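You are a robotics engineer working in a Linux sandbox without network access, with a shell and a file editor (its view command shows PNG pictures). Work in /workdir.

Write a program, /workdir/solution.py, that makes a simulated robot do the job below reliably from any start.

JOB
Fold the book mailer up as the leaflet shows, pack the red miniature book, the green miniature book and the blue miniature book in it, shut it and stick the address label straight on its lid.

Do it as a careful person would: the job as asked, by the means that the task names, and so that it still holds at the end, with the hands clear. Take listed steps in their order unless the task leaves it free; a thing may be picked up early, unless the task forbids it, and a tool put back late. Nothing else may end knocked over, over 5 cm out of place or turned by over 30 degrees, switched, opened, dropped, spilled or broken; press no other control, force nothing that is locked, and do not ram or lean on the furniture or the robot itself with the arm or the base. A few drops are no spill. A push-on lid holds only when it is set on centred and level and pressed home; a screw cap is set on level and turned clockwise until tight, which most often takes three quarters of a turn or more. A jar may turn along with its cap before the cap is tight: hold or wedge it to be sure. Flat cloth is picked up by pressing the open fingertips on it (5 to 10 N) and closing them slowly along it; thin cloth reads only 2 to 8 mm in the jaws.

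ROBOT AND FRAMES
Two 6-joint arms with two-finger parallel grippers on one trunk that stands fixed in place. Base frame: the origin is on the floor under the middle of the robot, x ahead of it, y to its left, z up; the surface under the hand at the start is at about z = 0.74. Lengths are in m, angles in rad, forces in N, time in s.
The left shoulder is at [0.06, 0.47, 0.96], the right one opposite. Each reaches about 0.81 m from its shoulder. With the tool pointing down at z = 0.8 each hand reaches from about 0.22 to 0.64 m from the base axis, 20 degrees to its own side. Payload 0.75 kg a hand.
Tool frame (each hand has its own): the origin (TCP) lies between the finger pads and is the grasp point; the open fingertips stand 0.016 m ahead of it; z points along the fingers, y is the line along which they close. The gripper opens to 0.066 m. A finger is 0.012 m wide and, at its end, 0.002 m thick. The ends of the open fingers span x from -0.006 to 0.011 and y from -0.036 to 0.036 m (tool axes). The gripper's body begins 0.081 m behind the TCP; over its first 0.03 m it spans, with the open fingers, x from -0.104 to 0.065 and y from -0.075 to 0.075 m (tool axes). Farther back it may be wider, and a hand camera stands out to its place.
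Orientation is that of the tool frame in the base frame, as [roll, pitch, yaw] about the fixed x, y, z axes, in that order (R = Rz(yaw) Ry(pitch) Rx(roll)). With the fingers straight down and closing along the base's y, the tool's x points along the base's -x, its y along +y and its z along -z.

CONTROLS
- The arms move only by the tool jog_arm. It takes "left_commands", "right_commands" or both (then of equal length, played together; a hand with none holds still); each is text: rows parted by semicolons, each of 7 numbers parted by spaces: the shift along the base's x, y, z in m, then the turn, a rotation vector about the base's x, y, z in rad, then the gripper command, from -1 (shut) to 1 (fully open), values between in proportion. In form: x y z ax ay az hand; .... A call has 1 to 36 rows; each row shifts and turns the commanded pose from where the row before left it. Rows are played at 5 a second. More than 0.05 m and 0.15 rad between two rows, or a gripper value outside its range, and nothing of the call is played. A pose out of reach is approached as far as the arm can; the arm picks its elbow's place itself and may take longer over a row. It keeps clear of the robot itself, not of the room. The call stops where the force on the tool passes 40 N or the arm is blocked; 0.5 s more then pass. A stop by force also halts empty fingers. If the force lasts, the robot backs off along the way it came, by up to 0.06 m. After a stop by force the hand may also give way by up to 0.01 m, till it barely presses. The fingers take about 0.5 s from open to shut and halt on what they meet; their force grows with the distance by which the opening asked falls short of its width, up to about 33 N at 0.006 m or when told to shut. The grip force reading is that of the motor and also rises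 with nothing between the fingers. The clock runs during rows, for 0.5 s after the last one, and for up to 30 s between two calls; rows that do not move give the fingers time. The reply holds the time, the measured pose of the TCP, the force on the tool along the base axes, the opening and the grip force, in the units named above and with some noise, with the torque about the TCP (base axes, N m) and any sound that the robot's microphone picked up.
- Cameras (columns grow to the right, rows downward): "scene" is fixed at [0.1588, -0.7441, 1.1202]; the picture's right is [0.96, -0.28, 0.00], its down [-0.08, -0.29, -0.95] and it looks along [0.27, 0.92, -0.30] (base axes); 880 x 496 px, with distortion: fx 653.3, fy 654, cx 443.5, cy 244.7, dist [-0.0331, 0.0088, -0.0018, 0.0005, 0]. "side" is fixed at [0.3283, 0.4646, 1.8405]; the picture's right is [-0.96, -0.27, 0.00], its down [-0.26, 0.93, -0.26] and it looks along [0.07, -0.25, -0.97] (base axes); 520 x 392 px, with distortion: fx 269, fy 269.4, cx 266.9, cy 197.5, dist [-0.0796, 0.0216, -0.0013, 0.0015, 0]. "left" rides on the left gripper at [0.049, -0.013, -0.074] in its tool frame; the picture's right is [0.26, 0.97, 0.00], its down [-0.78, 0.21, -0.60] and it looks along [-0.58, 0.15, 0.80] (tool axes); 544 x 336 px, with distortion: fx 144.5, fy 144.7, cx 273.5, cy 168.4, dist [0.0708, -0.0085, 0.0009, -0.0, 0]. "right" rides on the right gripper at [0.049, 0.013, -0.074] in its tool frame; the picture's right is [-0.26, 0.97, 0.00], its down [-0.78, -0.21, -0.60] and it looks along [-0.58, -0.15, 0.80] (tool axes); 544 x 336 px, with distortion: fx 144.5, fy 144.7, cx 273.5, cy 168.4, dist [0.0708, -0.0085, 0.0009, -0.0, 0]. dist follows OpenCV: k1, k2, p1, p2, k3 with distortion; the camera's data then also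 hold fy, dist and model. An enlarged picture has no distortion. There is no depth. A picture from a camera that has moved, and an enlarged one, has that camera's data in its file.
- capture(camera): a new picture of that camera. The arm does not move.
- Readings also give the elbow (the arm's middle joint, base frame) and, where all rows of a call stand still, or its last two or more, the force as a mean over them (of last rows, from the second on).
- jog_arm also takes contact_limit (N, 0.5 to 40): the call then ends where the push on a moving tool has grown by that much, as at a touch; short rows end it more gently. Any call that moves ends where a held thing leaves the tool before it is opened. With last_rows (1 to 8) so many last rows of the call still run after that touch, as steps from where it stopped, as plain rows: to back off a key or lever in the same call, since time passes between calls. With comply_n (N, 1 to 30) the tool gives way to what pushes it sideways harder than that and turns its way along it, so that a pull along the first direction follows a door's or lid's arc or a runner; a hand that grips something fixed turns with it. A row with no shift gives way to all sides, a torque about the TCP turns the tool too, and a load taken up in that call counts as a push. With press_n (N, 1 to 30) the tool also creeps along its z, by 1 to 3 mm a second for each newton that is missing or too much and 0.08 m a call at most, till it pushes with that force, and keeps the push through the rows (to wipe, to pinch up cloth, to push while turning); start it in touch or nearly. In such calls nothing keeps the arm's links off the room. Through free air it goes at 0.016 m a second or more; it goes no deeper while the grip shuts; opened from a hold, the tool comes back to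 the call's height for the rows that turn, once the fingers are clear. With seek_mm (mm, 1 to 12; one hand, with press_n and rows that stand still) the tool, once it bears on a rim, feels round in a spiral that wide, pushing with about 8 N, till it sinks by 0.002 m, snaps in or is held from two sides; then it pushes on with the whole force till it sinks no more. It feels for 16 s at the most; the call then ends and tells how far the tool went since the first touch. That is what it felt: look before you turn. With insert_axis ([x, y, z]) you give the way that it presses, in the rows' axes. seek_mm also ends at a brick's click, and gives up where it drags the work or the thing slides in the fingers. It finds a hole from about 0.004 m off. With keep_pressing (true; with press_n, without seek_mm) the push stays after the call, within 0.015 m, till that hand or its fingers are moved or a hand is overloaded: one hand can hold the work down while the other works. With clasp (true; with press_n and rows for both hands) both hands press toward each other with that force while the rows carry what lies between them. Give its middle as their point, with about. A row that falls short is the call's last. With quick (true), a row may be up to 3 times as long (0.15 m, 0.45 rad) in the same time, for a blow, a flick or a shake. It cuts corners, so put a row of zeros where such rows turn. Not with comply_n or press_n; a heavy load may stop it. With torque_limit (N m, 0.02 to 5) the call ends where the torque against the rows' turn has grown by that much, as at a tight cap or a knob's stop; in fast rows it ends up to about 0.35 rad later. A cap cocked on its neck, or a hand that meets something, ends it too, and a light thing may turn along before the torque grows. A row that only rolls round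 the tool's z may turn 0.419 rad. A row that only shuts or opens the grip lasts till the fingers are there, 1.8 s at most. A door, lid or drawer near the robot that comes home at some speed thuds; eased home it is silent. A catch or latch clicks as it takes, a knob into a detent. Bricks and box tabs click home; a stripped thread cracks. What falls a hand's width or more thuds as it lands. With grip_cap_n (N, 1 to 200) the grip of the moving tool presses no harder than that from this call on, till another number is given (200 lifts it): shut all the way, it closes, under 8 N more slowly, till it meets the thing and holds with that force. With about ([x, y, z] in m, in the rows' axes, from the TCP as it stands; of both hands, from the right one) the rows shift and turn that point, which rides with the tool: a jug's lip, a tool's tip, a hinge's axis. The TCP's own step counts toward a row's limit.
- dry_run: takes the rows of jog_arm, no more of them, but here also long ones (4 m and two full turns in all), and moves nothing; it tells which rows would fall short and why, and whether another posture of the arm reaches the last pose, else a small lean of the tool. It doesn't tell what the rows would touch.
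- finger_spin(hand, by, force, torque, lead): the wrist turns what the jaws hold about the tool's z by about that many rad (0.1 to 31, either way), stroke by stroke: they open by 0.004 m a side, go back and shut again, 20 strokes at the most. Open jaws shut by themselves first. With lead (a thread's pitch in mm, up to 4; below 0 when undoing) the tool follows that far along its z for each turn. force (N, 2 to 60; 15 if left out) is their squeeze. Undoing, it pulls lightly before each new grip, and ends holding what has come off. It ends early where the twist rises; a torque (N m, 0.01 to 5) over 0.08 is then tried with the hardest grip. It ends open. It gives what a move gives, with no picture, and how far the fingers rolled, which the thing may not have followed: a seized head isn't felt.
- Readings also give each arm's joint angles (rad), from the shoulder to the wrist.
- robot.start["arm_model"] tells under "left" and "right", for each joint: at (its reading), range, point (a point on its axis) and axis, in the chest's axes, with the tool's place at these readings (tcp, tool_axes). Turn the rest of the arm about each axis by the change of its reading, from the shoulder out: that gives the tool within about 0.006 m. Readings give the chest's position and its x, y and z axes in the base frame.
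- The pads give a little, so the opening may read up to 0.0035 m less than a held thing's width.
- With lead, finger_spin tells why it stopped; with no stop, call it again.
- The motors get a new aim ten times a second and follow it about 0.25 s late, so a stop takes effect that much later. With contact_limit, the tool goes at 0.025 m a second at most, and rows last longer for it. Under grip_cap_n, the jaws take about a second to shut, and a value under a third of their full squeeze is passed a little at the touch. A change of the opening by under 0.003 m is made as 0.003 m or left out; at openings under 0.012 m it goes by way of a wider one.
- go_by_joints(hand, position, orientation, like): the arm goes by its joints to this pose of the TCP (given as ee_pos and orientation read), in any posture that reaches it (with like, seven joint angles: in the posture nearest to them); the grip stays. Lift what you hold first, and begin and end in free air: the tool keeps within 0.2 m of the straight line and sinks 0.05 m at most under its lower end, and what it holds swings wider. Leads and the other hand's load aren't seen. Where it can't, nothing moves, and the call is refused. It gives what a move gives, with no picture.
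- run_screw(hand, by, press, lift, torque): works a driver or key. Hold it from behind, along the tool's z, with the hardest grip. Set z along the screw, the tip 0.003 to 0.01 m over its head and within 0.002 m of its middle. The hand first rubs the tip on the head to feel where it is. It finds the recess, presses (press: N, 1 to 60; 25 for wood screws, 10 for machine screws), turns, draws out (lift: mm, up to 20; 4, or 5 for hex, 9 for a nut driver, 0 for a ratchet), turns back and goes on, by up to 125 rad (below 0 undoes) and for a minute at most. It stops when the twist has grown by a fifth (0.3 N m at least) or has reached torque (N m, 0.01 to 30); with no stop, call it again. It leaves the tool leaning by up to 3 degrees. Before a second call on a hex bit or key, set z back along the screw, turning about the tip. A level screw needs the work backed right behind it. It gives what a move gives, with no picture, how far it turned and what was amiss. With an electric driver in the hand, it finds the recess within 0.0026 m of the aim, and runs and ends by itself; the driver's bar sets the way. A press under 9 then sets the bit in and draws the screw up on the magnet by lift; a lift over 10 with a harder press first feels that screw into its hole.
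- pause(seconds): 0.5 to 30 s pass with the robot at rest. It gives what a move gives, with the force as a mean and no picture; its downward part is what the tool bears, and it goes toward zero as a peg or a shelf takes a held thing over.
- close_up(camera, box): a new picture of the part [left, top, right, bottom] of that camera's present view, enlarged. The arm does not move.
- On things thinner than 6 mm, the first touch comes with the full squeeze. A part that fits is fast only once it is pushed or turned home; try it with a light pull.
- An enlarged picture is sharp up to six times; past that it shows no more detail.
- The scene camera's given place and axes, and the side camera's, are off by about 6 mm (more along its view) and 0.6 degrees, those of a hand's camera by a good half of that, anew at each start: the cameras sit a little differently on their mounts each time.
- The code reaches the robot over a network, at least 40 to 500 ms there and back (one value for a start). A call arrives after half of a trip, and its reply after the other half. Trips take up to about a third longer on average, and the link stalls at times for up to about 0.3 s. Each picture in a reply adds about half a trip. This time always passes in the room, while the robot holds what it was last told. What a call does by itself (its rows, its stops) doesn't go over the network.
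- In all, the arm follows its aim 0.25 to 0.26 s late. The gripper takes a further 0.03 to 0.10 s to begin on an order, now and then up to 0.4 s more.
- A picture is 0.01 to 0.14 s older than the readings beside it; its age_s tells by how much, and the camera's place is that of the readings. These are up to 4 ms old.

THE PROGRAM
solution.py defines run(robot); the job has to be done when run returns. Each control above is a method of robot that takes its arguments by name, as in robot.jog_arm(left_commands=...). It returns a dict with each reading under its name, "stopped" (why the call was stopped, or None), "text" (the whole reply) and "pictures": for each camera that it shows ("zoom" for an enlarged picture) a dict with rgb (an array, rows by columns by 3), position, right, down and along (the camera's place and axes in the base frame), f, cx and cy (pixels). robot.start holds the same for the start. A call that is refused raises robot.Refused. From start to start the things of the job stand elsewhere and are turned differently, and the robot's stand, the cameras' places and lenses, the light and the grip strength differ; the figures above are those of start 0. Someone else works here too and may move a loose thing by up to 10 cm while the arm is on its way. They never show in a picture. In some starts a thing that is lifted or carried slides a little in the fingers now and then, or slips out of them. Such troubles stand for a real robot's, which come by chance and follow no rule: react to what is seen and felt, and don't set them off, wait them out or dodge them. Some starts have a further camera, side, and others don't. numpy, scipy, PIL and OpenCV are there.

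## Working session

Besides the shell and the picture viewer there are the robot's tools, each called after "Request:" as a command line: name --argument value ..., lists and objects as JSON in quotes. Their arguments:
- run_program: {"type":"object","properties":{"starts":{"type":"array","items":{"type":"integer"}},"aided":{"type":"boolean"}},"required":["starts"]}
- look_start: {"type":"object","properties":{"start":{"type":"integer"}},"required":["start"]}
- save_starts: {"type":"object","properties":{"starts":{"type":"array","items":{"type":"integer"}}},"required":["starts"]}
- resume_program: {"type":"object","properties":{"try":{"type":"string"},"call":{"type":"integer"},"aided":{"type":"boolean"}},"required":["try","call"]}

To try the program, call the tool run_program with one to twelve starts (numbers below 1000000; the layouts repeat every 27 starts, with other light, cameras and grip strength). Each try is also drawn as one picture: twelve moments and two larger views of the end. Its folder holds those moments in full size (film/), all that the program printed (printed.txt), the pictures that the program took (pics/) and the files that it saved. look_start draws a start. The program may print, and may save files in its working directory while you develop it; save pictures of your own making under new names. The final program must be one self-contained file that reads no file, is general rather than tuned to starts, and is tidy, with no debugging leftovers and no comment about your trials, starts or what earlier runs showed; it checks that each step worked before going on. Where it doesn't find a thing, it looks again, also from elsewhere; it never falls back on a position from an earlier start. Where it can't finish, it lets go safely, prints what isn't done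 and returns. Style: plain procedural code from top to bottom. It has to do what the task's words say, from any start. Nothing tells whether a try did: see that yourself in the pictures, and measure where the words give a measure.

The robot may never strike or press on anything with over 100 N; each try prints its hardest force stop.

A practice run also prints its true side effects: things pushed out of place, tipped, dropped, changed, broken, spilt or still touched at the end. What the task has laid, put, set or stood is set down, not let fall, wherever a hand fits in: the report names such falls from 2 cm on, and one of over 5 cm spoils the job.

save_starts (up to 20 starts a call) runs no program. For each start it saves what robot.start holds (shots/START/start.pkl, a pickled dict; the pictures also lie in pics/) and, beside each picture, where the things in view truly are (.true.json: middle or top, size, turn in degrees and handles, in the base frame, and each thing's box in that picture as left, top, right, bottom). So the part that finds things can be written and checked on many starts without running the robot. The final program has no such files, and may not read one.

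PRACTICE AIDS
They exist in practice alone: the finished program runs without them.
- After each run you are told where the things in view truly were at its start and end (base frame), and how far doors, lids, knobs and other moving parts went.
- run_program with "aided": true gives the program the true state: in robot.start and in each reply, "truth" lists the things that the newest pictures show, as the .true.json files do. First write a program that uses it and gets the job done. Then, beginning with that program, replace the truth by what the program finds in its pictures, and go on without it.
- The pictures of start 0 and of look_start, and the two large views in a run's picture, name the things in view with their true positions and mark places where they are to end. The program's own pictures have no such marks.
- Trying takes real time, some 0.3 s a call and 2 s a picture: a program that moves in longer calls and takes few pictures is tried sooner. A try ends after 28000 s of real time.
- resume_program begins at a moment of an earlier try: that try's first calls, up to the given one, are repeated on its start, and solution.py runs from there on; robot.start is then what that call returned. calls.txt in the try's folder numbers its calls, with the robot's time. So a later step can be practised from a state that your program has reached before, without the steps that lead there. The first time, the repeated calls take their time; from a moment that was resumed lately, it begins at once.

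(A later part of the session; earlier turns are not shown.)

```bash
cd /workdir && cmp solution.py old/solution_run146.py && echo same && wc -l solution.py && python3 -m py_compile solution.py && echo compiles && grep -n -i -E "truth|open\(|\.save\(|imwrite|pickle|TODO|debug|trial|start [0-9]|run [0-9]" solution.py | head -20; head -40 solution.py
```

```text
same
2561 solution.py
compiles
1037:    def merit(trial):
1038:        change = sum(abs(angle - folds.get(crease, 0.0)) for crease, angle in trial.items())
1039:        return likeness(views, place, {**folds, **trial}) - min(12, change / 3)
"""Fold the book mailer up, pack three books in it, shut it and stick the address label on its lid.

The arms and their cameras are first calibrated on the flat blank. From then on a hinged model of the mailer is fitted
to the hand cameras' pictures before and after each step, and the next step is chosen by the folds that are seen.
"""
import re

import numpy as np
import cv2
from scipy.ndimage import map_coordinates
from scipy.optimize import least_squares, minimize
from scipy.spatial import cKDTree
from scipy.spatial.transform import Rotation

MM = 0.001
TABLE = 0.74
HANDS = ('left', 'right')
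SIDE = {'left': -1, 'right': 1}
OTHER = {'left': 'right', 'right': 'left'}
UP = np.array([0.0, 0.0, 1.0])


class Trouble(Exception):
    """A step that could not be completed."""


def turn(vector):
    """Rotation matrix of a rotation vector."""
    return cv2.Rodrigues(np.array(vector, float))[0]


def turn_of(matrix):
    return Rotation.from_matrix(matrix).as_rotvec()


def about_z(angle):
    return turn([0, 0, angle])


def unit(v):
```

```bash
cd /workdir && tail -90 solution.py; ls
```

```text
def put_back(hand):
    """Set what a hand carries down where it was taken from."""
    if hand in S['held']:
        p, R, gap, _ = S['held'].pop(hand)
        P, Q = aimed(hand)[:2]
        move(hand, (np.r_[P[:2], max(P[2], TABLE + 0.11)], Q, gap, FREE), speed=0.06)
        go({hand: (p + 45 * MM * UP, R)})
        press(hand, (p, R, gap, FREE))


def back_off(hand):
    """From wherever a hand is: set its load down, open it a little if it pinches, draw it back, and wait beside the mailer."""
    pinching = jaws(hand) > 1.2 and S['grip'][hand] < (jaws(hand) + 2) * MM or hand in S['held']
    gap = min(jaws(hand) + 22, OPEN / MM) if pinching else S['grip'][hand] / MM
    for action in (lambda: put_back(hand), lambda: let_go(hand, gap, 0), lambda: limit_grip(hand, FULL_GRIP), lambda: withdraw(hand, 60),
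                   lambda: S['load'].update({hand: NO_LOAD}), lambda: S['pinch'].pop(hand, None), lambda: park(hand)):
        try:
            action()
        except (Trouble, S['robot'].Refused) as trouble:
            print('the %s hand, backing off: %s' % (hand, trouble))


def stand_back():
    """Take both hands off the work, the one that holds it down last."""
    for hand in sorted(HANDS, key=lambda hand: (hand in S['pinch'], np.linalg.norm(S['push'][hand]))):
        if np.linalg.norm(parked(hand)[0] - aimed(hand)[0]) > 25 * MM:
            back_off(hand)


def look_afresh():
    """Find the mailer's place and every crease that may have changed, from higher up and with all cameras if need be."""
    sides = [hand + part for hand in HANDS if not wall_closed(hand) for part in (' outer', ' back ear', ' front ear')]
    loose = ['base'] + ['back', 'front'] * (len(sides) == 6) + (sides or ['lid', 'left wing', 'right wing'])
    for height in (230, 200):
        try:
            return locate(*loose)
        except Trouble:
            go({hand: pose(hand, (230, -20, height), pointing(180, 15), 66) for hand in HANDS})
            S['box'], S['folds'] = search_mailer(views_of(S['lens']), S['box'], S['folds'], loose)[:2]
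    return locate(*loose)


def start_job(robot):
    S.clear()
    S.update(things={}, folds={}, swept=set(), packed={}, pressed=dict(left=0, right=0, back=0, lid=0), labelled=False,
             wall=NEAREST_WALL, doubted=NOWHERE)
    start_arms(robot)
    start_cameras(robot.start)
    survey()
    S['nearest'] = S['box'][0] - 0.05
    find_label()
    find_books(COLOURS)
    note_board()


def work():
    """Do step after step, each a few times if need be, till the job is done."""
    tries = {}
    while next_step():
        name, step, *arguments = next_step()
        tries[name] = tries.get(name, 0) + 1
        if tries[name] > TRIES:
            raise Trouble('could not ' + name)
        print(name)
        try:
            step(*arguments)
            S['doubted'] = NOWHERE
        except (Trouble, S['robot'].Refused) as trouble:
            print('trying to %s: %s' % (name, trouble))
            stand_back()
            look_afresh()


def not_done():
    """What is left of the job, in words."""
    parts = [('fold the mailer up', all(map(wall_closed, HANDS))), *[('pack the %s book' % colour, colour in S['packed']) for colour in COLOURS],
             ('shut the lid', lid_shut()), ('stick the label on', S['labelled'])]
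    return ', '.join(part for part, done in parts if not done)


def run(robot):
    try:
        start_job(robot)
        work()
        print('done: the mailer is folded, packed, shut and labelled')
    except Exception as trouble:
        print('giving up:', trouble)
        if 'nearest' in S:
            stand_back()
        print('not done:', not_done())
__pycache__
build.py
dev
exp
geo.py
last.sh
lib.py
mock.py
mont.py
old
pics
runs
shots
solution.py
start0
tidy.py
tmp
```

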